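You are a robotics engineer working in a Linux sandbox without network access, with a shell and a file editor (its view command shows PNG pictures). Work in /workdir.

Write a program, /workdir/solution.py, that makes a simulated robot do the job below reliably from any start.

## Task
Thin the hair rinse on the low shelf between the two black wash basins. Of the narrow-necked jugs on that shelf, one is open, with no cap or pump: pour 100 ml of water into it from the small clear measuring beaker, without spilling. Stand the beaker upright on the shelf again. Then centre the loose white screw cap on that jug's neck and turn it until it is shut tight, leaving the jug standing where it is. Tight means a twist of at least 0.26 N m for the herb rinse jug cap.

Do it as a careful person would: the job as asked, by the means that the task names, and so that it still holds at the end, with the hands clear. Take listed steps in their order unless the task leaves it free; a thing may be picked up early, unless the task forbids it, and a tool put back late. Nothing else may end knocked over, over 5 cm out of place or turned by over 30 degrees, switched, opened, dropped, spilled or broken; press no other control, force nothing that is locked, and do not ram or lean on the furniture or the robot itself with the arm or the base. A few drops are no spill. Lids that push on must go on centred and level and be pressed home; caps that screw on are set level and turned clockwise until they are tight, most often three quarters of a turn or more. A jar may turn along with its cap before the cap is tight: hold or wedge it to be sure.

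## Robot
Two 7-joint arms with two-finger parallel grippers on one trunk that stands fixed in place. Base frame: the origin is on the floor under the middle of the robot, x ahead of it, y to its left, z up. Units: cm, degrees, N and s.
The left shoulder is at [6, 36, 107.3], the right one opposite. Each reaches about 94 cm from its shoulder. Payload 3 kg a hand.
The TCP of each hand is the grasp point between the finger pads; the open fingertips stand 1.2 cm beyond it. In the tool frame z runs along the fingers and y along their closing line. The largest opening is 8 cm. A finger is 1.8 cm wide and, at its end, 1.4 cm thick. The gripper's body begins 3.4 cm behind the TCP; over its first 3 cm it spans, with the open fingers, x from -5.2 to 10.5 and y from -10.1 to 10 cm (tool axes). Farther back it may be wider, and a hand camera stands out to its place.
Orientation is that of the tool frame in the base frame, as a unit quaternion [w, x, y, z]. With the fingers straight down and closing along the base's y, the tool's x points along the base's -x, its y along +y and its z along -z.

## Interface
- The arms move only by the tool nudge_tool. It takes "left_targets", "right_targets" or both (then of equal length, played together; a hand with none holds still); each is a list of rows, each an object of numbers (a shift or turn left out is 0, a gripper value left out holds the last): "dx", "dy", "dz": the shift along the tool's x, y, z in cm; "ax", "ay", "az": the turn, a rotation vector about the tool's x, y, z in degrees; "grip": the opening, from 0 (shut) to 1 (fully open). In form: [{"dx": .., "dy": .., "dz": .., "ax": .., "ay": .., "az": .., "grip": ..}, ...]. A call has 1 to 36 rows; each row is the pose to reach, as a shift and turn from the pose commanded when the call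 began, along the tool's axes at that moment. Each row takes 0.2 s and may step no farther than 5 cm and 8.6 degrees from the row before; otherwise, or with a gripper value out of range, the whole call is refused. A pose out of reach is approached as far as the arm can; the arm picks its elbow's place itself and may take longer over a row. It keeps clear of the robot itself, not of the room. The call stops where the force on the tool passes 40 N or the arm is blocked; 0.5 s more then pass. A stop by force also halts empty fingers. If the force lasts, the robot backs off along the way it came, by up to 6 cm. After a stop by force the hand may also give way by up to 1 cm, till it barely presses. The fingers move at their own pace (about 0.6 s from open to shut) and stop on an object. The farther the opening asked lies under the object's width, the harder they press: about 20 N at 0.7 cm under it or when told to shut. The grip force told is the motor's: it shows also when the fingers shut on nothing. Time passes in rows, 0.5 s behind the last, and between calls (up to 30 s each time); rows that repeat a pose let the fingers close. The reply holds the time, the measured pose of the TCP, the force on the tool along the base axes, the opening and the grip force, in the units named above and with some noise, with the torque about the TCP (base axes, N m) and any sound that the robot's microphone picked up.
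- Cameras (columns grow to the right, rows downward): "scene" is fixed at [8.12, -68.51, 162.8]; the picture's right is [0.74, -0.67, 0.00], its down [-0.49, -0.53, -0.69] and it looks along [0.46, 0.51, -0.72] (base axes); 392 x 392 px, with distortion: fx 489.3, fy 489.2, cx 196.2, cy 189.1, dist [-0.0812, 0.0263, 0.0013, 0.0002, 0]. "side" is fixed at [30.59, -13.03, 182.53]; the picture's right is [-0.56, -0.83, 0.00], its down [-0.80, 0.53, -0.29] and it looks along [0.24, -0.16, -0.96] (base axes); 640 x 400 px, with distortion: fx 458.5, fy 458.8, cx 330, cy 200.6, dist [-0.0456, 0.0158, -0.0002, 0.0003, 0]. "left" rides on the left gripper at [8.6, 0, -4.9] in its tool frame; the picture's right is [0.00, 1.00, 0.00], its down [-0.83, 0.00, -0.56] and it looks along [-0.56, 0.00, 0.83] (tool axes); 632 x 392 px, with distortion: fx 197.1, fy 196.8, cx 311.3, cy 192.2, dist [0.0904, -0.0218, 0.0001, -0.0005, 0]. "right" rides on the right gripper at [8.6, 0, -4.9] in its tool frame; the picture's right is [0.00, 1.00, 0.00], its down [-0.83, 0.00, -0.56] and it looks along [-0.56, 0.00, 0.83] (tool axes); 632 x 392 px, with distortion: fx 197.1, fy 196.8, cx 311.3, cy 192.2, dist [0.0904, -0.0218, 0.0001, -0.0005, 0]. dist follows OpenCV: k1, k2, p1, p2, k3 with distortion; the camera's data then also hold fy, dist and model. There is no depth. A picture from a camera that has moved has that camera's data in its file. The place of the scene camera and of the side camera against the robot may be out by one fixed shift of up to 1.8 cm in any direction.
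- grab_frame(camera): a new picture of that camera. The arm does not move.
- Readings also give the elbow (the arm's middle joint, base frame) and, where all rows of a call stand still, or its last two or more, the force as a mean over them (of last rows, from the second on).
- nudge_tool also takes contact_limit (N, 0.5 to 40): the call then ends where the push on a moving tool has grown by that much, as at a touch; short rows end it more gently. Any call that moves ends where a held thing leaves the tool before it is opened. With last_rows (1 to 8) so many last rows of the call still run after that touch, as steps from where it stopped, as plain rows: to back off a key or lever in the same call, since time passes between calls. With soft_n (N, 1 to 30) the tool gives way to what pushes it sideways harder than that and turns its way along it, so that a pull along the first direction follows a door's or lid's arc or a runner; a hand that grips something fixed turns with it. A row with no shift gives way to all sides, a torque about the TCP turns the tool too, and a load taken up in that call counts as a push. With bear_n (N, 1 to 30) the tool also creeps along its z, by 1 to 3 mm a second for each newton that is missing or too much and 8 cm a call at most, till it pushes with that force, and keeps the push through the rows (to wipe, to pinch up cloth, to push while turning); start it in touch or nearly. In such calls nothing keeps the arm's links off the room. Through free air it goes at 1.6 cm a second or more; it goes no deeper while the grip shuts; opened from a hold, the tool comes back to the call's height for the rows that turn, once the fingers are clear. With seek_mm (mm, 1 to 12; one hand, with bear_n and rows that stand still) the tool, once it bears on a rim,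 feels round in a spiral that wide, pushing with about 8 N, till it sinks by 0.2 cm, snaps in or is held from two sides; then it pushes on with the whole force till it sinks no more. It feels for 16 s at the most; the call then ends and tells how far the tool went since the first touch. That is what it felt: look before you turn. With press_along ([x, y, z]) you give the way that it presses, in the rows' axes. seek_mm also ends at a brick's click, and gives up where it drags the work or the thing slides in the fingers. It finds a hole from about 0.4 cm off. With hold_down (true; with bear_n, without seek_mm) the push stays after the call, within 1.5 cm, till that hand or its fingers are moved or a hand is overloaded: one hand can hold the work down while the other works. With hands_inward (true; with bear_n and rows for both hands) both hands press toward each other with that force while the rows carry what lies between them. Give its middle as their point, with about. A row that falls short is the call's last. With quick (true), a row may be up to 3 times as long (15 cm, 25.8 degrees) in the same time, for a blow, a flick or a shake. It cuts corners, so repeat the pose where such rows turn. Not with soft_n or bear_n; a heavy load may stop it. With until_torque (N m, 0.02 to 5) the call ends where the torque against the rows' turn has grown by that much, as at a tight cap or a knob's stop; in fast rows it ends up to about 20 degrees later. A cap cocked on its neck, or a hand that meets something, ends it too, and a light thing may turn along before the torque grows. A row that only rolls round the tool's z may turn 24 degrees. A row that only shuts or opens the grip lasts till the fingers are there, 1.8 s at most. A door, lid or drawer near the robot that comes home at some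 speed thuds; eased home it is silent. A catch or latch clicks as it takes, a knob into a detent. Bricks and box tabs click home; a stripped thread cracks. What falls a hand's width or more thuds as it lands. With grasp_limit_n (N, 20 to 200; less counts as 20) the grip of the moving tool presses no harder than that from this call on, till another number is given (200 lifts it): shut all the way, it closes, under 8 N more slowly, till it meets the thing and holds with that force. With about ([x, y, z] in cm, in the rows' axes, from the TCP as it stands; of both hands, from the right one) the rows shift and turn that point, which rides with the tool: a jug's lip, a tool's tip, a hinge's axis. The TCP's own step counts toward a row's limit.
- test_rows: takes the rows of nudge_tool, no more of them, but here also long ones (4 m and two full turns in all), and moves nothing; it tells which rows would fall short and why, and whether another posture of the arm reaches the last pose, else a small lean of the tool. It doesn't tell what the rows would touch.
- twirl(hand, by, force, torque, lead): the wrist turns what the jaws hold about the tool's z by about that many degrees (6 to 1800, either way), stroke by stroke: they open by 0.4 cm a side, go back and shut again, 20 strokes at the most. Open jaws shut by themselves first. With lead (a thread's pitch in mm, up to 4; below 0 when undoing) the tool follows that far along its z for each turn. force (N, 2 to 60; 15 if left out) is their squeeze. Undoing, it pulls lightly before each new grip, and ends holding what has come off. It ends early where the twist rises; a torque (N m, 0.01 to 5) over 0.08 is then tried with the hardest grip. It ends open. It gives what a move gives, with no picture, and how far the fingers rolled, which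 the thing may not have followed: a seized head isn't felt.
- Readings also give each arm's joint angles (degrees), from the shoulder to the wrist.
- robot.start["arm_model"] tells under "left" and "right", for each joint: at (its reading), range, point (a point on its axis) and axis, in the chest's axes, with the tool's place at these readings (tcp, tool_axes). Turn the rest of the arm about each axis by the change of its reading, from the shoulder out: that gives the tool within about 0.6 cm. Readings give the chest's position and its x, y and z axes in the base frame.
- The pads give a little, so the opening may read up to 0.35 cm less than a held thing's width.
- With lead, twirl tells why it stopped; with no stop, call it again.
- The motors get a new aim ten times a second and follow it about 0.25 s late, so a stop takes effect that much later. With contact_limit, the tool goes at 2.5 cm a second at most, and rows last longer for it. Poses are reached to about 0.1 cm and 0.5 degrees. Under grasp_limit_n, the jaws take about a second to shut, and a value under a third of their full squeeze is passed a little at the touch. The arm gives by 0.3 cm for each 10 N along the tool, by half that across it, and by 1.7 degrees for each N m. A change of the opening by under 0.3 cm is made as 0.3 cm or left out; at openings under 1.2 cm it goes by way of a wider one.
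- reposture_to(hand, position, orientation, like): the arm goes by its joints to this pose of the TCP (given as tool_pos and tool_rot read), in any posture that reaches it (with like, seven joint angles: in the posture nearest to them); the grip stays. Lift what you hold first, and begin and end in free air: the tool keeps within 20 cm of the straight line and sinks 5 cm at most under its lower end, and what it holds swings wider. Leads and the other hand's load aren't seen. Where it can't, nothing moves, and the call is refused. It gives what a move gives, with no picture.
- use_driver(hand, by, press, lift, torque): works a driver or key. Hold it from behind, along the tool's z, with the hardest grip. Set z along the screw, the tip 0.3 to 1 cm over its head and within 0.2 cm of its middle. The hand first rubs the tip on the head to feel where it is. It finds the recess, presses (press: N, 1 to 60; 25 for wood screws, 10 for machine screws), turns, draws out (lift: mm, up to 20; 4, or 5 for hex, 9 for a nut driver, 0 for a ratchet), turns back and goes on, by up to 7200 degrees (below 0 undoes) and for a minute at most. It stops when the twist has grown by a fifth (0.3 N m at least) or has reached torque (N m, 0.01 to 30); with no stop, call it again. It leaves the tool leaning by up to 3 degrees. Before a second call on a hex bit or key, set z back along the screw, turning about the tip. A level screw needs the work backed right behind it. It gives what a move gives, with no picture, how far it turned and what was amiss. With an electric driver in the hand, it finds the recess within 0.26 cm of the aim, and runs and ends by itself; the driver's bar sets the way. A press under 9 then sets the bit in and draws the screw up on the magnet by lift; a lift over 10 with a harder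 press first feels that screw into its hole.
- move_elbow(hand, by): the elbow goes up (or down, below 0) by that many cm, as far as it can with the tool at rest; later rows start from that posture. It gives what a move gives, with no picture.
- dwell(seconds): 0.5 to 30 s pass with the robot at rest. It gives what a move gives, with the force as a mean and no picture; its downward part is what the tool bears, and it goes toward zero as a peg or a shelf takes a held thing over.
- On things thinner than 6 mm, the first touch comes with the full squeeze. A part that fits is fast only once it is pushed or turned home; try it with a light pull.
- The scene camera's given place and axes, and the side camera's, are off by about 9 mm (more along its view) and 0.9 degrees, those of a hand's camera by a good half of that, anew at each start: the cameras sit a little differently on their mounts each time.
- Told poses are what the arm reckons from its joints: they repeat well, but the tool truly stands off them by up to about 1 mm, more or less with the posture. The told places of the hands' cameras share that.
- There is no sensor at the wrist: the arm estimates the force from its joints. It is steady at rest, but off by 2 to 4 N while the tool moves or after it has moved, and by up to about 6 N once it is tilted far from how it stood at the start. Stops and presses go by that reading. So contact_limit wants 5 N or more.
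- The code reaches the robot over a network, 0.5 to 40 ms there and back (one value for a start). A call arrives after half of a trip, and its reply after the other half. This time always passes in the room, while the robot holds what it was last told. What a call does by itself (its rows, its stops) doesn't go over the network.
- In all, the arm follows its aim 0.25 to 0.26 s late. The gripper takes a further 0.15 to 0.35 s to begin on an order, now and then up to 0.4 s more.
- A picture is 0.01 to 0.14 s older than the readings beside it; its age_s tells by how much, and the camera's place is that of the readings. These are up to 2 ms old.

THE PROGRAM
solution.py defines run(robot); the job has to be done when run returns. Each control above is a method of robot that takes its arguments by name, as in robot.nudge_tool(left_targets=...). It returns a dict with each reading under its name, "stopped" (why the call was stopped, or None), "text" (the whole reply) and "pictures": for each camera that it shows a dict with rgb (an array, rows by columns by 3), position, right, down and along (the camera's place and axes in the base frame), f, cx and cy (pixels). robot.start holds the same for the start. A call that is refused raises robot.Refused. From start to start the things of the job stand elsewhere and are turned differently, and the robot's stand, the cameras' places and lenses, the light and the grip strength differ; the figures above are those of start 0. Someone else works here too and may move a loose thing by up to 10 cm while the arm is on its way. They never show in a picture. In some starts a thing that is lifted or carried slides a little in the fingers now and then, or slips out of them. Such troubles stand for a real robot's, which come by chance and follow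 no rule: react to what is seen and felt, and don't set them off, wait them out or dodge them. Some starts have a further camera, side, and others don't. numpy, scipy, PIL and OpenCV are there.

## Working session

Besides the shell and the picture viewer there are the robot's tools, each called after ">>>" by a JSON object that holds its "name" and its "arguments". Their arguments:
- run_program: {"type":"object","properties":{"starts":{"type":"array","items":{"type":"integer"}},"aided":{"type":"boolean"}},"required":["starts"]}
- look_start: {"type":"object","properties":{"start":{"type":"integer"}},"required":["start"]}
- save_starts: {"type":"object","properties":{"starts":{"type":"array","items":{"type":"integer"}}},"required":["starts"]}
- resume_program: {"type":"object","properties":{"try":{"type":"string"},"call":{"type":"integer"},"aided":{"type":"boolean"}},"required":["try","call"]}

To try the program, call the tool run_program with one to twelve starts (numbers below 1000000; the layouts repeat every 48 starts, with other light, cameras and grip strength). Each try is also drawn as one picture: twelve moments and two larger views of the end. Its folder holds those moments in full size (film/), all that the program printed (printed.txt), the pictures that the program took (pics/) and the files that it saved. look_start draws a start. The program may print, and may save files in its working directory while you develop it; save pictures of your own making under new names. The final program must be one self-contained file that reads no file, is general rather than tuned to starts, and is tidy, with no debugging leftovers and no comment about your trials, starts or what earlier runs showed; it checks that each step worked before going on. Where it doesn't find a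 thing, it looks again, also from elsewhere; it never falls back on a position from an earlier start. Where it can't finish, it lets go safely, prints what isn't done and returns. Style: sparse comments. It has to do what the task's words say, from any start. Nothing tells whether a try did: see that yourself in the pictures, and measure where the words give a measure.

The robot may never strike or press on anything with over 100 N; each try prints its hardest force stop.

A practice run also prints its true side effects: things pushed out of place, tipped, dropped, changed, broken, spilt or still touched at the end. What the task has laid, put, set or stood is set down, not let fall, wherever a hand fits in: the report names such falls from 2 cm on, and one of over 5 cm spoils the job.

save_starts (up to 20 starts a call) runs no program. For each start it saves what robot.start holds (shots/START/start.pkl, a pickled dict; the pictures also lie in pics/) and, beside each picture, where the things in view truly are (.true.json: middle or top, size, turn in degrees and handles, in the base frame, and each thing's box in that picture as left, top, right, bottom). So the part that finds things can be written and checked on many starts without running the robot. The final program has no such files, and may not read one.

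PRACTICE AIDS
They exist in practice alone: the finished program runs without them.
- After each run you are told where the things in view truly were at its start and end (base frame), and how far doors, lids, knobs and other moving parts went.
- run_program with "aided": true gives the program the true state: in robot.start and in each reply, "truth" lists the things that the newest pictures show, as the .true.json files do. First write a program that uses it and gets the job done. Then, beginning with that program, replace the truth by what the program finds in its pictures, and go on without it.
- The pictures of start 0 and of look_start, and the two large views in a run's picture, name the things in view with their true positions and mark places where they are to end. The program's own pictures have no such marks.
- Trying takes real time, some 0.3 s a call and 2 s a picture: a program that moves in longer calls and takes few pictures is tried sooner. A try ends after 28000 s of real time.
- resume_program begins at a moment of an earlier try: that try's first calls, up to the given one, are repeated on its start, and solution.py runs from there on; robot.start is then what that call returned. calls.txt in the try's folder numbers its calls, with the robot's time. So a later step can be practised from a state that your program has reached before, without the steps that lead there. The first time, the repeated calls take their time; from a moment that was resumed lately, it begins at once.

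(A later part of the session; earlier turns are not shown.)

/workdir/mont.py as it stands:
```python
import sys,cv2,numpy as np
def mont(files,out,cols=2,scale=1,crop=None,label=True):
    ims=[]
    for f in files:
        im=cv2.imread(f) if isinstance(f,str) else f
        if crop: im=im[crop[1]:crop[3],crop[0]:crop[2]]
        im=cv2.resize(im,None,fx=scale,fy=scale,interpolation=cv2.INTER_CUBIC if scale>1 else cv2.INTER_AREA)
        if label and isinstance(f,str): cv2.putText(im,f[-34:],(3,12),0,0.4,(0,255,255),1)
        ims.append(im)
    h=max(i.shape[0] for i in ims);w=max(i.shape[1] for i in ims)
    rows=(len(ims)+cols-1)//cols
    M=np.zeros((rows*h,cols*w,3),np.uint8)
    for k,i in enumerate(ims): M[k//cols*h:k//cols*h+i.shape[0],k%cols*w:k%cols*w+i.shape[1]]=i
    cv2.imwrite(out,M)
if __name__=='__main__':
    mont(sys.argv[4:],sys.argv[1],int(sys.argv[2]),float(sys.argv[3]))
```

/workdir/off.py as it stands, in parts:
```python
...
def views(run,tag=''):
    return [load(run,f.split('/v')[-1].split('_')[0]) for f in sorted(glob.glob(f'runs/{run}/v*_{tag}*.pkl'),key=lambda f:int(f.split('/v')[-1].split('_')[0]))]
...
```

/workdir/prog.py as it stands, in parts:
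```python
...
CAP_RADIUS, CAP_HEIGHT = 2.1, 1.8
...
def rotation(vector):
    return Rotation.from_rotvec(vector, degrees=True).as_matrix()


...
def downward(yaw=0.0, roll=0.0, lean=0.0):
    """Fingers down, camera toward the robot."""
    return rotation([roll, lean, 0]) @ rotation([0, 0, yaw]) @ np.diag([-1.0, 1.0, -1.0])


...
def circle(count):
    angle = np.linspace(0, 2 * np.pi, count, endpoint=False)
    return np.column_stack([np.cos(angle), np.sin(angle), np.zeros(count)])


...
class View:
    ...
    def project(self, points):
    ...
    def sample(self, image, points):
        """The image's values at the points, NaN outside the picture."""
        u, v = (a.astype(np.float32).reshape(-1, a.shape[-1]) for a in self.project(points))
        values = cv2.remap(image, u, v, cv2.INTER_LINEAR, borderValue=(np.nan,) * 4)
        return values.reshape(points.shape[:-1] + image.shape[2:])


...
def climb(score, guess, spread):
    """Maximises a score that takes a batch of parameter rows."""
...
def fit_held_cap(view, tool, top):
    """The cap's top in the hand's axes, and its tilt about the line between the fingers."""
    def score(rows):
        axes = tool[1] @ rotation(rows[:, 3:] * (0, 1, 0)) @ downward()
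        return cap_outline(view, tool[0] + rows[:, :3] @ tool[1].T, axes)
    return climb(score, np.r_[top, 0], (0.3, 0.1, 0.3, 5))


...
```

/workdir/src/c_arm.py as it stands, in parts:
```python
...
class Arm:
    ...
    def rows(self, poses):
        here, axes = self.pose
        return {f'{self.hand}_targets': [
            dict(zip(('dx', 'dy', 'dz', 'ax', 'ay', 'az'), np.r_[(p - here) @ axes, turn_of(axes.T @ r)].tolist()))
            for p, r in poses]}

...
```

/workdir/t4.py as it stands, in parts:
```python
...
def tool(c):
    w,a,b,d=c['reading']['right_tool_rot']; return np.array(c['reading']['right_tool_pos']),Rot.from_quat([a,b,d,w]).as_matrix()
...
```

```bash
cd /workdir && cat src/c_arm.py src/z_dev.py
```

```text
# The arm and the room it has

class Arm:
    def __init__(self, robot, hand):
        self.robot, self.hand, self.state = robot, hand, robot.start

    def read(self, name):
        return np.array(self.state[f'{self.hand}_{name}'], float)

    @property
    def pose(self):
        return self.read('tool_pos'), Rotation.from_quat(np.roll(self.read('tool_rot'), -1)).as_matrix()

    def rows(self, poses):
        here, axes = self.pose
        return {f'{self.hand}_targets': [
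            dict(zip(('dx', 'dy', 'dz', 'ax', 'ay', 'az'), np.r_[(p - here) @ axes, turn_of(axes.T @ r)].tolist()))
            for p, r in poses]}

    def follow(self, poses, **options):
        """False if a stop cut the path short."""
        for k in range(0, len(poses), 24):
            self.state = self.robot.nudge_tool(**self.rows(poses[k:k + 24]), **options)
            if 'left the tool' in (self.state['stopped'] or ''):
                raise Slipped('what was held slipped out of the fingers')
            if self.state['stopped']:
                return False
        return True

    def at(self, pose):
        shift, angle = apart(self.pose, pose)
        return shift < 0.5 and angle < 2.5

    def try_move(self, *poses, step=2.5, turn=7.0, **options):
        return self.follow(between([self.pose, *poses], step, turn), **options) and self.at(poses[-1])

    def move(self, *poses, **options):
        if not self.try_move(*poses, **options):
            raise Unfinished(f"the arm did not get through ({self.state['stopped'] or 'out of reach'})")

    def can_reach(self, *poses):
        reply = self.robot.test_rows(**self.rows(between([self.pose, *poses], 6.0, 15.0)))
        note('test', reply['text'][:200])  # DEV
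        return 'every row is in reach' in reply['text']

    def reposture(self, pose, like):
        orientation = np.roll(Rotation.from_matrix(pose[1]).as_quat(), 1)
        self.state = self.robot.reposture_to(hand=self.hand, position=pose[0].tolist(),
                                             orientation=orientation.tolist(), like=like)
        self.move(pose)

    def nudge(self, rows, **options):
        self.state = self.robot.nudge_tool(**{f'{self.hand}_targets': rows}, **options)

    def grip(self, opening):
        self.nudge([{'grip': opening}] * 3)
        return self.read('width')

    def rest(self, seconds=0.5):
        self.state = self.robot.dwell(seconds=seconds)


def box(*ranges):
    return np.array(list(itertools.product(*(np.linspace(a, b, int((b - a) / 1.5) + 2) for a, b in ranges))))


HAND = np.vstack([
    box((-1, 1), (4, 6), (-3.4, 1.2)), box((-1, 1), (-6, -4), (-3.4, 1.2)),
    box((-1.7, 1.7), (-10.2, 10.2), (-6.4, -3.4)), box((-2.7, 2.7), (-10.2, 10.2), (-10.4, -7)),
    box((-5.2, -2.7), (-1.6, 1.6), (-9.6, -4.4)), box((3, 10.5), (-1.3, 1.3), (-9, -3.5)),
    *(5 * circle(16) - depth * UP for depth in range(11, 30, 3))])


def swept(poses, shape=HAND):
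    return np.vstack([p + shape @ r.T for p, r in [poses[0]] + between(poses, 2.0, 10.0)])


def clearance(points, posts):
    """The gap from the points to upright cylinders, given as x, y, top and radius."""
    posts = np.asarray(posts)
    side = np.hypot(points[:, :1] - posts[:, 0], points[:, 1:2] - posts[:, 1]) - posts[:, 3]
    above = points[:, 2:] - posts[:, 2]
    return np.min(np.hypot(side.clip(0), above.clip(0)) + np.maximum(side, above).clip(max=0))


def jug_posts(neck):
    return [np.r_[neck + offset, radius] for offset, radius in (
        ((0, 0, 0.3), 2.1), ((0, 0, -4), 4.0), ((0, 0, -7), 6.0), ((-4, -3.4, -4), 1.6))]


def fittings(row):
    """The capped jugs, the pump jug, the strainer and the basins, from the middle of the row of jugs."""
    return jug_posts(row + (0, JUG_PITCH, 0)) + jug_posts(row - (0, JUG_PITCH, 0)) + [
        np.r_[row + offset, radius] for offset, radius in (
            ((4.4, 25.8, -4), 7.6), ((4.4, 25.8, 9), 2.5), ((-1, 22.3, 9), 2.0), ((-15.1, 27.1, -23.3), 3.8),
            ((-14, 46, -2), 16.7), ((-14, -39, -2), 16.7))]




import pickle, sys as _sys
_log = []
def _fmt(a):
    if isinstance(a, np.ndarray) and a.ndim: return '[' + ','.join(f'{x:.2f}' for x in a.ravel()) + ']'
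    if isinstance(a, (float, np.floating, np.ndarray)): return f'{float(a):.2f}'
    return str(a)
def note(*a):
    with open('log.txt', 'a') as f: f.write(' '.join(map(_fmt, a)) + '\n')
_n = [0]
def _dev_look(self):
    self.arm.rest()
    r = self.robot.grab_frame(camera='right')
    pic = dict(r['pictures']['right'])
    tag = _sys._getframe(1).f_code.co_name
    if tag in ('track_beaker', 'search'): tag = _sys._getframe(2).f_code.co_name
    pickle.dump(dict(pic, reading={k: v for k, v in self.arm.state.items() if k != 'pictures'}, truth=r.get('truth'), mount=self.mount,
                     job={k: v for k, v in vars(self).items() if k not in ('robot', 'arm')}), open(f'v{_n[0]:02d}_{tag}.pkl', 'wb'))
    T = {t['name']: t for t in r.get('truth') or []}
    txt = ' '.join(f"{s}{T[n]['centre']}/{T[n]['yaw']:.0f}/{T[n].get('tilt')}" for s, n in (('B', 'measuring beaker'), ('J', 'herb rinse jug'), ('C', 'herb rinse jug cap')) if n in T)
    note(f"  [{_n[0]} {tag} t={self.arm.state['time_s']} w={self.arm.state['right_width']} g={self.arm.state['right_grasp_force']} q={[round(a) for a in self.arm.state['right_joint angles']]}]".replace(', ', ','), txt.replace(', ', ','))
    _n[0] += 1
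    return View(pic, self.mount)
Job.look = _dev_look
_follow = Arm.follow
def _dev_follow(self, poses, **options):
    ok = _follow(self, poses, **options)
    extra = [l for l in self.state['text'].split('\n') if not l.startswith(('time_s', 'chest', 'left_', 'right_')) and 'joints allow' not in l]
    if extra or not self.at(poses[-1]): note('  MOVE', _sys._getframe(2).f_code.co_name, _sys._getframe(3).f_code.co_name, np.round(apart(self.pose, poses[-1]), 2), [e[:200] for e in extra])
    return ok
Arm.follow = _dev_follow
```

```bash
cd /workdir && cat src/d_job.py
```

```text
# The job

SIDE_POSTURE = [55, 5, -30, 140, -105, 45, -40]
DOWN_POSTURE = [0, -10, 0, 130, 0, 60, 0]
SURVEY = [((-12, 0, 16), downward()), ((-8, 2, 12), downward(45)), ((-3, 6, 9), downward(90)),
          ((-12, 0, 10), downward(30, roll=-25)), ((-12, 0, 8), downward(lean=-18)),
          ((-12, 0, 10), downward(-30, roll=25)), ((-3, -6, 9), downward(-90)),
          ((-8, -2, 12), downward(-45)), ((-6, 0, 7), downward())]
CAP_LOOKOUTS = [((-8, 0, 8), downward()), ((-9, 7, 9), downward(30)), ((-9, -7, 9), downward(-30)),
                ((-13, 0, 8), downward(lean=-15))]
# Pitch of the fingers, their depth under the rim, and how far they stay short of the beaker's axis.
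BEAKER_GRASPS = [(0, 3.0, 0.35), (10, 2.2, 0.5), (16, 1.6, 0.55), (22, 1.4, 0.55)]
POUR_HEADING = -40
POUR_LAG = 3.0  # the water stands a little over the lip, which is worth this much tilt
CAP_DEPTH = 0.3  # of the grasp point under the cap's top
CAP_SEAT = 0.65  # of the cap's top over the neck, before it is turned


class Job:
    def __init__(self, robot):
        self.robot, self.arm = robot, Arm(robot, 'right')
        self.mount = np.zeros(6)
        self.row = self.neck = self.neck_turn = self.beaker = self.cap = self.jar = None
        self.grasp = self.heading = self.cap_grasp = None
        self.slid = self.begun = False

    def look(self):
        self.arm.rest()
        return View(self.robot.grab_frame(camera='right')['pictures']['right'], self.mount)

    # Finding things

    def shelf_plane(self, over_shelf):
        return Plane(self.row[:2] - (26, 28), self.row[:2] + (2, 33), self.row[2] - JUG_HEIGHT + over_shelf, 0.12)

    def on_shelf(self, points):
        x, y, _ = np.moveaxis(points - self.row, -1, 0)
        return (x > -20.5) & (x < -4) & (y > -22) & (y < 29)

    def posts(self, *loose):
        return (fittings(self.row) + jug_posts(self.neck) + [np.r_[self.jar, 6.2]]
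                + [np.r_[top, radius] for top, radius in loose])

    def find_jugs(self):
        views = [View(self.robot.start['pictures'][name]) for name in ('right', 'left')]
        start = self.arm.pose[0]
        for shift in ((0, 0, 0), (-4, 10, 0), (-4, 18, -4), (0, -8, 2)):
            if any(shift):
                self.arm.try_move((start + shift, downward(lean=-10)))
                views = [self.look()]
            self.row, score = max((find_row(view, ROW_HEIGHT) for view in views), key=lambda found: found[1])
            note('row', self.row, score)  # DEV
            if score > 0.55:
                return
        raise Unfinished('the row of jugs was not found')

    def survey(self):
        for shift in ((0, 0, 0), (-2, 2, 1), (-1, -3, 2)):
            views = []
            for offset, axes in SURVEY:
                self.arm.try_move((self.row + offset + shift, axes))
                views.append(self.look())
                if len(views) == 1:
                    self.row = find_row(views[0], self.row[2])[0]
            mount = calibrate(views)
            note('mount', mount)  # DEV
            if mount is None:
                continue
            self.mount = mount
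            self.row = find_row(views[0], self.row[2])[0]
            if not self.see_neck(views, [views[2], views[6]]):
                continue
            self.row[2] = self.neck[2]
            if np.linalg.norm(self.neck - self.row) < 1.2:
                self.row = self.neck.copy()
            plane = self.shelf_plane(JAR_HEIGHT)
            self.jar = plane.peak(plane.rings(views, JAR_RADIUS) * self.on_shelf(plane.points))[0]
            note('jar', self.jar - self.row)  # DEV
            if self.see_beaker(views) and self.see_cap(views):
                return
        raise Unfinished('the open jug, the beaker or the cap was not found')

    def search(self, name, see, lookouts):
        for pose in lookouts:
            self.arm.try_move(pose)
            if see([self.look()]):
                return
        raise Unfinished(f'the {name} was not found')

    def see_neck(self, views, close=None):
        """Its height is measured only when two close views are given."""
        plane = Plane(self.row[:2] - (16, 9), self.row[:2] + (7, 9), self.row[2], 0.08)
        guess, _ = plane.peak(plane.rings(views, 1.6))
        found, score = fit_neck(close or views, np.r_[guess, 0], (0.3, 0.3, 0.3 if close else 0, 20))
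        note('neck', found, score)  # DEV
        if score > 0.55:
            self.neck, self.neck_turn = found[:3], found[3]
        return score > 0.55

    def neck_in_place(self, view):
        found, score = fit_neck([view], np.r_[self.neck, self.neck_turn], (0.25, 0.25, 0, 4))
        note('neck check', found - np.r_[self.neck, self.neck_turn], score)  # DEV
        return score > 0.4 and np.linalg.norm(found[:3] - self.neck) < 0.35

    def see_beaker(self, views):
        plane = self.shelf_plane(BEAKER_HEIGHT - 0.05)
        guess, votes = plane.peak(plane.rings(views, RIM_RADIUS) * self.on_shelf(plane.points))
        rim, score = fit_standing_beaker(views, guess, (0.3, 0.3, 0))
        note('beaker', rim, votes, score)  # DEV
        found = votes + score > 0.85
        if found:
            self.beaker = rim
        return found

    def see_cap(self, views):
        top, score = find_cap(views, self.shelf_plane(CAP_HEIGHT))
        note('cap', top, score)  # DEV
        found = score > 0.45 and self.on_shelf(top)
        if found:
            self.cap = top
        return found

    # The water

    def side_lookouts(self):
        x = max(self.row[0] - 20, 40)
        return [(np.r_[x, self.row[1:] + (y, 6)], forward(heading, pitch))
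                for y, heading, pitch in ((7, -30, 35), (13, -20, 50), (1, -35, 50), (-4, -45, 40))]

    def beaker_approach(self, heading, pitch, depth, short):
        """Poses above, before and round the beaker."""
        ahead = forward(heading)[:, 2]
        point = self.beaker - depth * UP - short * ahead
        return [(point - 5 * ahead + 7 * UP, forward(heading, pitch + 12)),
                (point - 2 * ahead + 0.7 * UP, forward(heading, pitch)), (point, forward(heading, pitch))]

    def plan_beaker_grasp(self):
        for grasp in BEAKER_GRASPS:
            options = []
            for heading in range(-50, 11, 10):
                path = self.beaker_approach(heading, *grasp)
                room = clearance(swept([self.arm.pose] + path), self.posts((self.cap, 2.2)))
                options.append((min(room, 1.5) - 0.01 * abs(heading + 20), heading, path))
            for merit, heading, path in sorted(options, reverse=True)[:4]:
                note('plan', grasp, heading, merit)  # DEV
                if merit > 0 and self.arm.can_reach(*path):
                    return heading, *grasp
        raise Unfinished('there is no room to grasp the beaker')

    def measure(self, views):
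        rims, scores = zip(*(fit_standing_beaker([view], self.beaker) for view in views))
        level, sureness = fit_level(views, rims)
        note('level', *rims, np.array(scores), level, sureness, volume(level), *[volume(fit_level([v], [r])[0]) for v, r in zip(views, rims)])  # DEV
        if min(scores) < 0.35 or sureness < 0.15:
            raise Unfinished('the water in the beaker could not be measured')
        return volume(level)

    def take_beaker(self):
        """Grasps the beaker, and returns the water in it."""
        for _ in range(6):
            self.search('beaker', self.see_beaker, self.side_lookouts())
            plan, planned = self.plan_beaker_grasp(), self.beaker
            self.arm.move(self.beaker_approach(*plan)[0])
            views = [self.look()]
            if not self.see_beaker(views) or np.linalg.norm(self.beaker - planned) > 1:
                continue
            above, before, around = self.beaker_approach(*plan)
            if self.arm.try_move(before, around, step=1.0, turn=3.0):
                views.append(self.look())
                rim, score = fit_standing_beaker(views[1:], self.beaker)
                if score > 0.45 and np.linalg.norm(rim - self.beaker) < 0.5:
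                    water = self.measure(views)
                    if self.grip_beaker(plan[0]):
                        return water
                    self.arm.grip(1.0)
            self.arm.move(before, above, step=1.0, turn=3.0)
        raise Unfinished('the beaker could not be picked up')

    def grip_beaker(self, heading):
        if not 5.8 < self.arm.grip(0.0) < 7:
            return False
        self.beaker[:2] = fit_standing_beaker([self.look()], self.beaker)[0][:2]
        point, axes = self.arm.pose
        self.grasp = (self.beaker - point) @ axes, axes.T @ forward(heading)
        self.heading, self.slid = heading, False
        return True

    def track_beaker(self, closely=False):
        """Follows the beaker if it has slid in the fingers. Returns the view."""
        view = self.look()
        if self.arm.read('width') < 5.5:
            raise Slipped('the beaker slipped out of the fingers')
        score = held_rim(view, self.arm.pose, self.grasp)
        change, best = climb(score, np.zeros(5), (0.3, 0.15, 0.3, 4, 3))
        note('track', change, best, score(np.zeros((1, 5)))[0])  # DEV
        slid = np.linalg.norm(change[:3]) > 0.45 or np.linalg.norm(change[3:]) > 4
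        if best > 0.45 and (slid or closely):
            self.grasp = self.grasp[0] + change[:3], self.grasp[1] @ rotation(np.r_[0, change[3:]])
            self.slid |= slid
        return view

    def holding(self, rim, heading, tilt=0.0):
        """The hand's pose that puts the middle of the held beaker's rim there."""
        axes = forward(heading, tilt) @ self.grasp[1].T
        return rim - axes @ self.grasp[0], axes

    def pouring(self, tilt, back=0.0, up=0.0):
        """The lip over the neck, high enough for the beaker's wall to clear it."""
        lip = (self.neck - 0.5 * forward(POUR_HEADING)[:, 2]
               + (-back, 0, up + 0.65 + 1.5 * np.tan(np.radians(min(86 - tilt, 58)))))
        return self.holding(lip - BORE_TOP * forward(POUR_HEADING, tilt)[:, 2], POUR_HEADING, tilt)

    def carrying(self):
        return self.holding(self.row + (-14, 7, 3), -30, 12)

    def pour(self, water, keep, lag):
        """Tilts the beaker over the neck until that much is left. Returns the tilt, None if the neck has moved."""
        ready = min(44.0, brim_tilt(water) - 7)
        near = self.pouring(min(28.0, ready), back=6, up=2)
        self.arm.move(self.holding(self.beaker + (-1.5, 0, 7), self.heading), self.carrying(), near, step=1.2, turn=3.0)
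        seen = self.neck_in_place(self.track_beaker())
        self.arm.move(self.pouring(ready, up=1), step=0.8, turn=2.5)
        tilt = None
        if self.neck_in_place(self.track_beaker()) or seen:
            self.arm.move(self.pouring(ready), step=0.8, turn=2.5)
            tilt, self.begun = ready, True
            while True:
                last = min(brim_tilt(keep + 12 * self.slid) + lag, 87.0)
                if tilt >= last:
                    break
                goal = min(tilt + 8, last)
                tilts = np.r_[np.linspace(tilt, goal, int((goal - tilt) / 0.45) + 2)[1:]]
                tilt = goal
                if not self.arm.follow([self.pouring(t) for t in tilts]):
                    break
                self.track_beaker()
            self.arm.rest(2.5)
            self.arm.follow([self.pouring(t) for t in np.r_[np.arange(tilt, ready, -2.5), ready]])
        self.arm.move(near, self.carrying(), step=1.5, turn=4.0)
        return tilt

    @staticmethod
    def leaving(pose, heading):
        """Straight back from the beaker until the fingers are off its wall, then up."""
        (point, axes), ahead = pose, forward(heading)[:, 2]
        return [(point - 2.2 * ahead + 0.3 * UP, axes), (point - 5 * ahead + 7 * UP, axes @ rotation([0, -12, 0]))]

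    def plan_beaker_place(self):
        """A free spot and a heading that leave room to grasp the cap."""
        reach, posts = swept(self.cap_approach(*self.plan_cap_grasp()[1:])), self.posts((self.cap, 2.2))
        spots = []
        for x, y in itertools.product(np.arange(-15, -10, 1.0), np.arange(-4, 21, 1.0)):
            rim = np.r_[self.row[:2] + (x, y), self.beaker[2]]
            room = min(clearance(reach, [np.r_[rim, 3.5]]), clearance(rim[None] - 9.5 * UP, posts) - 3.5)
            spots.append((min(room, 1.5) - 0.03 * np.linalg.norm(rim - self.beaker), rim))
        options = []
        for (merit, rim), heading in itertools.product(sorted(spots, key=lambda s: -s[0])[:12], range(-50, 11, 10)):
            path = [self.carrying(), self.holding(rim + (-1.5, 0, 7), heading), self.holding(rim, heading)]
            options.append((merit + min(clearance(swept(path), posts), 1.5) - 0.01 * abs(heading + 20), rim, heading, path))
        for merit, rim, heading, path in sorted(options, key=lambda o: -o[0])[:30]:
            note('place', merit, rim - self.row, heading)  # DEV
            if self.arm.can_reach(*path, *self.leaving(path[-1], heading)):
                return rim, heading
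        return self.beaker, self.heading

    def stand_beaker(self):
        """Sets the beaker down, and returns the water in it."""
        self.track_beaker(closely=True)
        rim, heading = self.plan_beaker_place()
        self.arm.move(self.holding(rim + (-1.5, 0, 7), heading), self.holding(rim + 2.5 * UP, heading), step=1.5, turn=4.0)
        self.track_beaker(closely=True)
        self.arm.move(self.holding(rim + 0.6 * UP, heading), step=0.5, turn=2.0)
        self.arm.try_move(self.holding(rim - 0.25 * UP, heading), step=0.1, contact_limit=7)
        note('down by', self.arm.pose[0] - self.holding(rim, heading)[0])  # DEV
        self.arm.grip(1.0)
        self.grasp, self.beaker = None, rim
        self.look()  # DEV
        views = []
        for pose in self.leaving(self.arm.pose, heading):
            self.arm.try_move(pose, step=0.8, turn=3.0)
            views.append(self.look())
        if not self.see_beaker(views[1:]):
            raise Unfinished('the beaker does not stand upright')
        return self.measure(views)

    def add_water(self):
        self.arm.move((self.row + (-14, 0, 14), downward()))
        self.arm.reposture(self.side_lookouts()[0], SIDE_POSTURE)
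        lag = POUR_LAG
        for _ in range(6):
            water = self.take_beaker()
            if not self.begun:
                full = water
            try:
                self.arm.move(self.holding(self.beaker + 2 * UP, self.heading), step=0.4)
                self.track_beaker()
                tilt = self.pour(water, full - DOSE, lag) if full - water < ENOUGH else None
                water = self.stand_beaker()
            except Slipped as reason:
                print(f'Starting again: {reason}.')
                self.grasp = None
                self.arm.grip(1.0)
                self.look()  # DEV
                continue
            note('POURED', full - water, 'of', full, 'tilt', tilt, 'lag', tilt and tilt - brim_tilt(water), self.slid)  # DEV
            if full - water >= ENOUGH:
                break
            if tilt is None:
                self.search('open jug', self.see_neck, self.side_lookouts())
            elif not self.slid:
                lag = np.clip(tilt - brim_tilt(water), 2, 7)
        else:
            raise Unfinished('too little water was poured')
        print(f'Poured {full - water:.0f} ml.')
        self.arm.move(self.side_lookouts()[0])
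        self.arm.reposture((self.row + (-14, 0, 14), downward()), DOWN_POSTURE)

    # The cap

    def cap_approach(self, yaw, aside):
        axes = downward(yaw)
        point = self.cap - CAP_DEPTH * UP + aside * axes[:, 1]
        return [(np.r_[point[:2], self.row[2] + 6], axes), (point + 5 * UP, axes), (point, axes)]

    def plan_cap_grasp(self, *loose):
        return max((min(clearance(swept(self.cap_approach(yaw, aside)), self.posts(*loose)), 1.5)
                    - 0.005 * abs(yaw) - 0.2 * abs(aside), yaw, aside)
                   for yaw in range(-40, 41, 10) for aside in (-1.4, -0.7, 0, 0.7, 1.4))

    def take_cap(self):
        """Returns False if the cap was not where it had been seen, or was lost."""
        self.search('cap', self.see_cap, [(self.row + offset, axes) for offset, axes in CAP_LOOKOUTS])
        (room, *plan), planned = self.plan_cap_grasp((self.beaker, 3.5)), self.cap
        note('cap plan', room, plan)  # DEV
        high, low, _ = self.cap_approach(*plan)
        self.arm.move(high, low, step=2.0)
        held = False
        if self.see_cap([self.look()]) and np.linalg.norm(self.cap - planned) < 0.8:
            high, low, around = self.cap_approach(*plan)
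            if self.arm.try_move(around, step=0.5, contact_limit=10) and 3.7 < self.arm.grip(0.0) < 4.6:
                self.look()  # DEV
                held = self.arm.try_move(low, high, step=1.2) and self.arm.read('width') > 3.7
        if not held:
            self.arm.grip(1.0)
            self.arm.move(high)
        return held

    def seat_cap(self):
        """Returns False if the cap was lost on the way."""
        if not self.arm.try_move((self.neck + (-3, -6, 9), downward(-90))) and self.arm.read('width') < 3.7:
            return False
        view = self.look()
        self.neck_in_place(view)
        found, score = fit_held_cap(view, self.arm.pose, (0, 0, -CAP_DEPTH))
        note('held cap', found, score)  # DEV
        axes = downward(55)
        self.arm.move((self.neck + (-3, 0, 4), axes), (self.neck + (0, 0, 2.1), axes), step=1.0)
        self.arm.move((self.neck + (0, 0, 2.0), axes))
        self.look()  # DEV
        self.arm.try_move((self.neck - 0.3 * UP, axes), step=0.15, contact_limit=6)
        note('seat', self.arm.pose[0] - self.neck)  # DEV
        self.look()  # DEV
        return True

    def turn_cap(self, middle, yaw, angle, rate, press, torque):
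        """Takes a new hold and turns the cap clockwise under a push. True if the thread resisted."""
        self.arm.grip(0.7)
        for _ in range(2):
            self.arm.move((middle, downward(yaw)), turn=8.0)
        if not 3.7 < self.arm.grip(0.0) < 4.6:
            raise Unfinished('the cap is not on the neck')
        press = min(press, 0.85 * float(self.arm.read('grasp_force')))
        self.arm.nudge([{}] * 6, bear_n=press, hold_down=True)
        before = self.arm.read('moment')[2]
        self.arm.nudge([{'az': a} for a in np.linspace(0, angle, int(angle / rate) + 2)[1:].tolist()],
                       bear_n=press, until_torque=torque)
        resisted = bool(self.arm.state['stopped']) or self.arm.read('moment')[2] - before > 0.4
        note('stroke', angle, press, self.arm.pose[0] - self.neck, turn_of(downward(yaw).T @ self.arm.pose[1]), before, self.arm.read('moment')[2], self.arm.read('ft_force'), self.arm.state['stopped'])  # DEV
        self.arm.nudge([{'dz': -0.03 * max(float(self.arm.read('ft_force')[2]), 0.0)}] * 2)
        self.look()  # DEV
        return resisted

    def tighten(self):
        """Runs the cap on lightly, then bears down on it so that the jug stays put while the thread binds."""
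        middle = self.neck + 0.1 * UP
        for _ in range(2):
            self.turn_cap(middle, 55, 115, 8, 5, 0.9)
        for angle in (63, 20, 20, 20):
            if self.turn_cap(middle, 30, angle, 5, 22, 0.9):
                return
            middle[:2] = self.arm.pose[0][:2]
        raise Unfinished('the cap did not get tight')

    def close_jug(self):
        for _ in range(6):
            try:
                if self.take_cap() and self.seat_cap():
                    break
            except Slipped as reason:
                print(f'Starting again: {reason}.')
                self.arm.grip(1.0)
                self.look()  # DEV
        else:
            raise Unfinished('the cap could not be set on the neck')
        self.tighten()
        self.arm.grip(1.0)
        point, axes = self.arm.pose
        self.arm.move((point + 1.9 * UP, axes), (point + (-4, 0, 4), axes), (self.neck + (-14, 0, 12), downward()), step=1.5)
        self.look()  # DEV


def run(robot):
    job, left = Job(robot), Arm(robot, 'left')
    left.try_move((np.array([38.0, 28.0, 122.0]), left.pose[1]))
    try:
        job.find_jugs()
        job.survey()
        job.add_water()
        job.close_jug()
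        print('The cap is tight.')
    except (Unfinished, robot.Refused) as reason:
        print('Not done:', reason)
```

```bash
cd /workdir && cat t15.py && cat t14.py && cat off.py && cat summ.py lg.sh && ls && ls runs 2>/dev/null | tail -30
```

```text
from off import *
import time,sys
seqs=pickle.load(open('held.pkl','rb'))
ring=np.roll(circle(72),1,axis=1)
def pts(rec,g,rows,outline):
    R=rec['tool'][1]@rotation(rows[:,3:]@np.array([[0,1,0],[0,0,1.]]))@g[1]
    return (rec['tool'][0]+(g[0]+rows[:,:3])@rec['tool'][1].T)[:,None]+outline@R.transpose(0,2,1)
def step(v,rec,g,rows,r,d,s,depth=0):
    return contrast(v.sample(v.grey,pts(rec,g,rows,(r-d)*ring-(depth,0,0))),v.sample(v.grey,pts(rec,g,rows,(r+d)*ring-(depth,0,0))),s).mean(-1)
def align(v,rec,g,rows,r,s,depth=0):
    if not hasattr(v,'slope'): v.slope=np.dstack(np.gradient(v.grey)[::-1])
    P=pts(rec,g,rows,r*ring-(depth,0,0)); u,w=v.project(P); t=np.roll(u+1j*w,1,-1)-np.roll(u+1j*w,-1,-1)
    G=np.nan_to_num(v.sample(v.slope,P)); G=G[...,0]+1j*G[...,1]
    return (-((G*np.conj(t)/abs(t))**2).real/(abs(G)**2+s*s)).mean(-1)
V={'ridge':lambda *a:(step(*a,3.36,.075,10)-step(*a,3.22,.075,10))/2,
   'step':lambda *a:step(*a,3.4,.05,12),
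   'step+in':lambda *a:step(*a,3.4,.05,12)-.5*step(*a,3.2,.05,8),
   'align':lambda *a:align(*a,3.4,4),
   'step+align':lambda *a:step(*a,3.4,.05,12)+align(*a,3.4,4),
   'all':lambda *a:step(*a,3.4,.05,12)-.5*step(*a,3.2,.05,8)+align(*a,3.4,4),
   'all+floor':lambda *a:step(*a,3.4,.05,12)-.5*step(*a,3.2,.05,8)+align(*a,3.4,4)+.5*align(*a,2.5,4,9.75)}
V.update({'a+r':lambda *a:align(*a,3.4,4)+.6*V['ridge'](*a),
 'a2':lambda *a:align(*a,3.4,2),
 'aa':lambda *a:align(*a,3.4,2.5)+.5*align(*a,3.2,2.5),
 'a+r+f':lambda *a:align(*a,3.4,2.5)+.6*V['ridge'](*a)+.4*align(*a,2.45,4,9.75),
 'a+f':lambda *a:align(*a,3.4,2.5)+.5*align(*a,2.45,4,9.75),
 'a2+r':lambda *a:align(*a,3.38,2.5)+.6*V['ridge'](*a)})
rnd=np.random.default_rng(1)
for name in sys.argv[1:]:
    f=V[name]; E=[]; M=[]; C=[]; t0=time.time(); names=[]
    for S in seqs[::2]:
        b=S[0]; v=View(b['pic'],b['pic']['mount']); c,s0=climb(lambda r:f(v,b,b['g'],r),np.zeros(5),(.15,.1,.15,1.5,1.5)); C.append(np.r_[c,s0])
        for rec in S[1:]:
            v=View(rec['pic'],rec['pic']['mount'])
            def sc(r): return f(v,rec,b['g'],c+r[:,[0,0,1,2,0]]*(1,0,1,1,0))
            e,s=climb(sc,rec['d'],(.12,.12,1.5))
            T=rec['d']+rnd.uniform(-1,1,(2000,3))*(1.5,.8,10); T=T[(abs(T-e)>(.4,.4,5)).any(1)]; val=sc(T)
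            E.append(np.r_[e-rec['d'],s,s-val.max(),rec['tilt']]); names.append(rec['name'])
    E=np.array(E); print(name,'base',np.mean(C,0),np.std(C,0),'%.0fs'%(time.time()-t0))
    for m in (E[:,5]<46,E[:,5]>=46): print('   bias',E[m,:3].mean(0),'sd',E[m,:3].std(0),'max',abs(E[m,:3]).max(0),'score',np.percentile(E[m,3],[0,10,50]),'margin',np.percentile(E[m,4],[0,10,50]))
from off import *
seqs=[]
for d in sorted(glob.glob('runs/01[679]*')+glob.glob('runs/020*')):
    run=d[5:]; V=views(run); base=None
    for v in V:
        w=v.r['right_width']; B=v.T.get('measuring beaker')
        if not (5.8<w<7 and B): base=None; continue
        loc=(np.array(B['centre'])-v.tool[0])@v.tool[1]
        pitch=np.degrees(np.arctan2(-v.tool[1][2,2],v.tool[1][2,0]))
        rec=dict(name=run+' '+v.tag,pic={k:v.picture[k] for k in v.picture if k not in('reading','truth','job')},tool=v.tool,tilt=B['tilt'],w=w)
        if base is None:
            hd=np.degrees(np.arctan2(v.tool[1][0,1],-v.tool[1][1,1]))
            g=((v.job['beaker']-v.tool[0])@v.tool[1],v.tool[1].T@forward(hd)); base=(g,loc,-pitch); rec['g']=g; seqs.append([rec]); continue
        g,loc0,ang0=base; da=B['tilt']-pitch-ang0
        if B['tilt']<6 and len(seqs[-1])>1: continue
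        if B['tilt']<6: da=0
        R=rotation([0,-da,0]); ax=g[1][:,0]
        rec['d']=np.r_[((loc-loc0)+5*(R@ax-ax))[[0,2]],-da]; seqs[-1].append(rec)
pickle.dump(seqs,open('held.pkl','wb')); print(len(seqs),sum(map(len,seqs)))
import pickle,glob,numpy as np,cv2
src=''.join(open(f'src/{n}.py').read() for n in ('a_base','b_vision','c_arm','d_job'))
def note(*a): pass
exec(src)
np.set_printoptions(precision=2,suppress=True,linewidth=200)
def load(run,n):
    f=glob.glob(f'runs/{run}/v{int(n):02d}_*.pkl')[0]; d=pickle.load(open(f,'rb'))
    v=View(d,d['mount']); v.job=d['job']; v.T={t['name']:t for t in d['truth'] or []}; v.tag=f.split('/')[-1][:-4]; r=d['reading']; v.r=r
    v.tool=(np.array(r['right_tool_pos'],float),Rotation.from_quat(np.roll(r['right_tool_rot'],-1)).as_matrix())
    return v
def views(run,tag=''):
    return [load(run,f.split('/v')[-1].split('_')[0]) for f in sorted(glob.glob(f'runs/{run}/v*_{tag}*.pkl'),key=lambda f:int(f.split('/v')[-1].split('_')[0]))]
def job_of(v):
    j=Job.__new__(Job); j.__dict__.update(v.job); return j
import sys,glob,re
for d in sorted(glob.glob(f'runs/{sys.argv[1]}*'),key=lambda d:(d[:8],int(d.split('start')[1]))):
    try: L=open(d+'/log.txt').read().split('\n')
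    except FileNotFoundError: continue
    out=[]; last={}; 
    looks=[l for l in L if l.startswith('  [')]
    for l in looks:
        w=float(re.search(r'w=([\d.]+)',l)[1]); tag=l.split()[0][1:]+l.split()[1]
        for k,x,y,z,yaw,tilt in re.findall(r'([BJC])\[([-\d.]+),([-\d.]+),([-\d.]+)\]/([-\d]+)/(\w+)',l):
            p=(float(x),float(y),float(z))
            if k in last and w>7.5 and last[k][1]>7.5 and max(abs(a-b) for a,b in zip(p,last[k][0]))>.9: out.append(f'MOVED {k}@{tag} {last[k][0]}->{p}/{tilt}')
            last[k]=(p,w)
    g=max([float(re.search(r'g=([\d.]+)',l)[1]) for l in looks])
    for l in L:
        if l.startswith('POURED'): t=l.split(); out.append(f'P{t[1]}/{t[3]} lag {t[7]} {t[8][0]}')
        if l.startswith('held cap'): out.append('hc'+l[9:])
        if l.startswith('seat'): out.append(l)
        if l.startswith('stroke') and l.split()[1]!='115': t=l.split(); out.append(f'st{t[1]} {t[4].split(",")[-1][:-1]} M{t[6]} {t[8][0]}')
        if l.startswith('  MOVE') and 'changed by as much' not in l: out.append(l[2:110])
        if l.startswith('plan') and not l.startswith('plan (0'): out.append(l)
    # relative turn of the cap
    rel=[(int(m[2])-int(m[1])) for l in looks if ('seat_cap' in l or 'turn_cap' in l or 'close_jug' in l) for m in [re.search(r'J\[[^\]]*\]/([-\d]+)/\w+ C\[[^\]]*\]/([-\d]+)',l)] if m]
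    seat=[i for i,l in enumerate([l for l in looks if ('seat_cap' in l or 'turn_cap' in l or 'close_jug' in l) and 'C[' in l and 'J[' in l]) if 'seat_cap' in l]
    if seat and len(rel)>seat[-1]+1: out.append(f'rel {(rel[seat[-1]]-rel[-1])%360}')
    print(d[5:],f'g{g:.0f}',' | '.join(out))
#!/bin/bash
# lg.sh run-dir [grep-out pattern]
grep -v -e "survey t" -e "^test" runs/$1*/log.txt | sed 's/ q=[^ ]*//' | cut -c1-${2:-170}
cal0.npy
cal0.py
cal4.npy
ex1.py
ex2.py
ex3.py
ex4.py
ex5.py
ex6.py
ex7.py
ex8.py
ex9.py
held.pkl
kin.py
lg.sh
lib_dbg.py
lib_geo.py
lib_kin.py
lib_motion.py
mk.sh
mont.py
o1.txt
o2.txt
off.py
pics
prog.py
runs
shots
solution.py
src
start0
summ.py
t1.py
t10.py
t11.py
t12.py
t13.py
t14.py
t15.py
t16.py
t2.py
t3.py
t4.py
t5.py
t6.py
t7.py
t8.py
t9.py
tab.py
v
vis.py
vv.py
006_start3
007_start0
008_start4
009_start4
010_start4
011_start4
012_start6
013_start4
014_start4
015_start4
016_start0
016_start1
016_start24
016_start8
017_start10
017_start15
017_start24
017_start6
018_start15
019_start15
020_start0
020_start11
020_start12
020_start13
020_start2
020_start3
020_start5
020_start7
020_start8
020_start9
```

```bash
cd /workdir && cat t16.py; cat vv.py; python - <<'E'
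from off import *
v=views('020_start0','seat_cap')
for x in v: print(x.tag, x.tool[0]-x.job['neck'], x.T.get('herb rinse jug cap'))
E
```

```text
from off import *
import sys
for d in sorted(glob.glob('runs/020*')):
    run=d[5:]; out=[]
    for v in views(run,'take_cap')+views(run,'seat_cap'):
        C=v.T.get('herb rinse jug cap')
        if C and v.r['right_width']<5: out.append('%s%s/%s'%(v.tag[4:8],((np.array(C['centre'])-v.tool[0])@v.tool[1]).round(1),C['tilt']))
    print(run,*out)
ims=[]
from mont import mont
for r in (0,3,5,7,11,13):
    v=views(f'020_start{r}','seat_cap')[0]; ims.append(cv2.resize(v.picture['rgb'][150:350,190:430,::-1],None,fx=2,fy=2,interpolation=cv2.INTER_CUBIC))
mont(ims,'v/a.png',3)
import sys,glob,pickle,cv2
from mont import mont
d=glob.glob(f'runs/{sys.argv[1]}*')[0] if '/' not in sys.argv[1] else sys.argv[1]
crop=eval(sys.argv[2]); sc=float(sys.argv[3]); cols=int(sys.argv[4]); ims=[]
for n in sys.argv[5:]:
    f=glob.glob(f'{d}/v{int(n):02d}_*.pkl')[0]; im=pickle.load(open(f,'rb'))['rgb'][...,::-1]
    if crop: im=im[crop[1]:crop[3],crop[0]:crop[2]]
    im=cv2.resize(im,None,fx=sc,fy=sc,interpolation=cv2.INTER_CUBIC); cv2.putText(im,f.split('/')[-1][:-4],(3,12),0,.45,(0,255,255),1); ims.append(im)
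mont(ims,'v/a.png',cols)
v39_seat_cap [-2.99 -6.05  8.98] {'name': 'herb rinse jug cap', 'centre': [63.6, -36.8, 100.5], 'size': [4.2, 4.2, 1.8], 'yaw': -168.0, 'tilt': 0, 'foot_top_z': [99.6, 101.4]}
v40_seat_cap [-0.06 -0.    2.03] {'name': 'herb rinse jug cap', 'centre': [66.6, -30.7, 93.6], 'size': [4.2, 4.2, 1.8], 'yaw': -23.0, 'tilt': 0, 'foot_top_z': [92.7, 94.5]}
v41_seat_cap [ 0.04 -0.03  0.47] {'name': 'herb rinse jug cap', 'centre': [66.7, -30.7, 92.0], 'size': [4.2, 4.2, 1.8], 'yaw': -23.0, 'tilt': 0, 'foot_top_z': [91.1, 92.9]}
```

```bash
cd /workdir && cat > t17.py <<'E'
from off import *
from mont import mont
def alignment(view, outlines, soft, mask=None):
    if not hasattr(view,'slope'): view.slope=np.dstack(np.gradient(view.grey)[::-1])
    u,v=view.project(outlines); t=np.roll(u+1j*v,1,-1)-np.roll(u+1j*v,-1,-1)
    G=np.nan_to_num(view.sample(view.slope,outlines))@(1,1j)
    a=(-((G*np.conj(t)/abs(t))**2).real/(abs(G)**2+soft**2))
    return a
def pts(view,tool,rows):
    axes=tool[1]@rotation(rows[:,3:]*(0,1,0))@downward()
    out=circle(72)@np.swapaxes(axes,-1,-2)
    edge=(tool[0]+rows[:,:3]@tool[1].T)[:,None]+CAP_RADIUS*out
    facing=((view.eye-edge)*out).sum(-1)>0
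    return edge,edge-CAP_HEIGHT*axes[:,None,:,2],facing,axes
ims=[];E=[]
for d in sorted(glob.glob('runs/01[679]*')+glob.glob('runs/020*')):
    run=d[5:]; V=views(run,'seat_cap')
    if not V: continue
    v=V[0]; C=v.T.get('herb rinse jug cap'); 
    tr=(np.array(C['centre'])-v.tool[0])@v.tool[1]
    def sc(rows):
        top,bot,f,_=pts(v,v.tool,rows)
        return alignment(v,top,4).mean(-1)+(alignment(v,bot,4)*f).mean(-1)
    b,s=climb(sc,np.r_[0,0,-.3,0],(.3,.1,.3,5))
    top,bot,f,axes=pts(v,v.tool,b[None])
    c=(top.mean(1)+bot.mean(1))[0]/2; c=(c-v.tool[0])@v.tool[1]
    b2,s2=fit_held_cap(v,v.tool,(0,0,-.3))
    print(run,tr,C['tilt'],b,round(s,2),'err',c-tr,b2); E.append(np.r_[c-tr,b[3]])
    im=cv2.resize(v.picture['rgb'][150:350,190:430,::-1],None,fx=2,fy=2,interpolation=cv2.INTER_CUBIC).copy()
    for P in (top[0],bot[0][f[0]]):
        u,w=v.project(P)
        for a,c in zip(u,w): cv2.circle(im,(int((a-190)*2+1),int((c-150)*2+1)),1,(0,0,255),-1)
    ims.append(im)
print(np.mean(E,0),np.std(E,0))
mont(ims[:9],'v/a.png',3)
E
python t17.py
```

```text
016_start1 [-0.03 -0.05  0.58] 0 [-0.12 -0.05 -0.26 -0.26] 1.1 err [-0.1   0.01  0.06] [ 0.08  0.   -0.34 -1.06]
019_start15 [-0.05  0.04  0.33] 0 [-0.08 -0.01 -0.34  1.2 ] 1.15 err [-0.02 -0.05  0.23] [-0.    0.02 -0.37 -0.07]
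020_start0 [-0.07 -0.08  0.63] 0 [-0.21 -0.06  0.03  0.43] 1.08 err [-0.13  0.02  0.3 ] [-0.07 -0.04 -0.02 -0.37]
020_start11 [ 0.02 -0.01  0.34] 0 [-0.1   0.01 -0.41  0.69] 1.11 err [-0.11  0.02  0.15] [-0.32 -0.09 -0.2  -3.31]
020_start12 [-0.08  0.05  0.61] 0 [-0.21  0.01 -0.17  0.43] 1.01 err [-0.12 -0.04  0.12] [-0.09  0.03 -0.17 -0.98]
020_start13 [ 0.01 -0.03  0.46] 1 [-0.13  0.01 -0.34  2.22] 1.17 err [-0.11  0.04  0.1 ] [-0.07  0.04 -0.36  0.82]
020_start2 [0.06 0.01 0.54] 0 [-0.05  0.01 -0.23  0.73] 1.18 err [-0.1  -0.    0.13] [ 0.05  0.02 -0.27 -0.16]
020_start3 [0.11 0.01 0.13] 1 [ 0.04 -0.06 -0.76  0.96] 1.14 err [-0.05 -0.07  0.01] [-0.18 -0.14 -0.59 -2.94]
020_start5 [ 0.14 -0.01  0.46] 1 [-0.17 -0.05 -0.29 -0.34] 1.08 err [-0.32 -0.04  0.15] [-0.36 -0.19 -0.06 -5.6 ]
020_start7 [ 0.04 -0.04  0.66] 1 [-0.06 -0.06 -0.29  0.68] 1.01 err [-0.09 -0.02 -0.05] [ 0.1  -0.01 -0.4   0.65]
020_start8 [ 0.03 -0.02  0.32] 0 [-0.11  0.05 -0.4   0.68] 1.22 err [-0.13  0.07  0.18] [-0.06  0.06 -0.41 -0.64]
020_start9 [0.15 0.04 0.19] 3 [ 0.02  0.04 -0.56  0.27] 1.05 err [-0.13 -0.    0.15] [ 0.13  0.07 -0.57 -1.02]
[-0.12 -0.01  0.13  0.64] [0.07 0.04 0.09 0.64]
```

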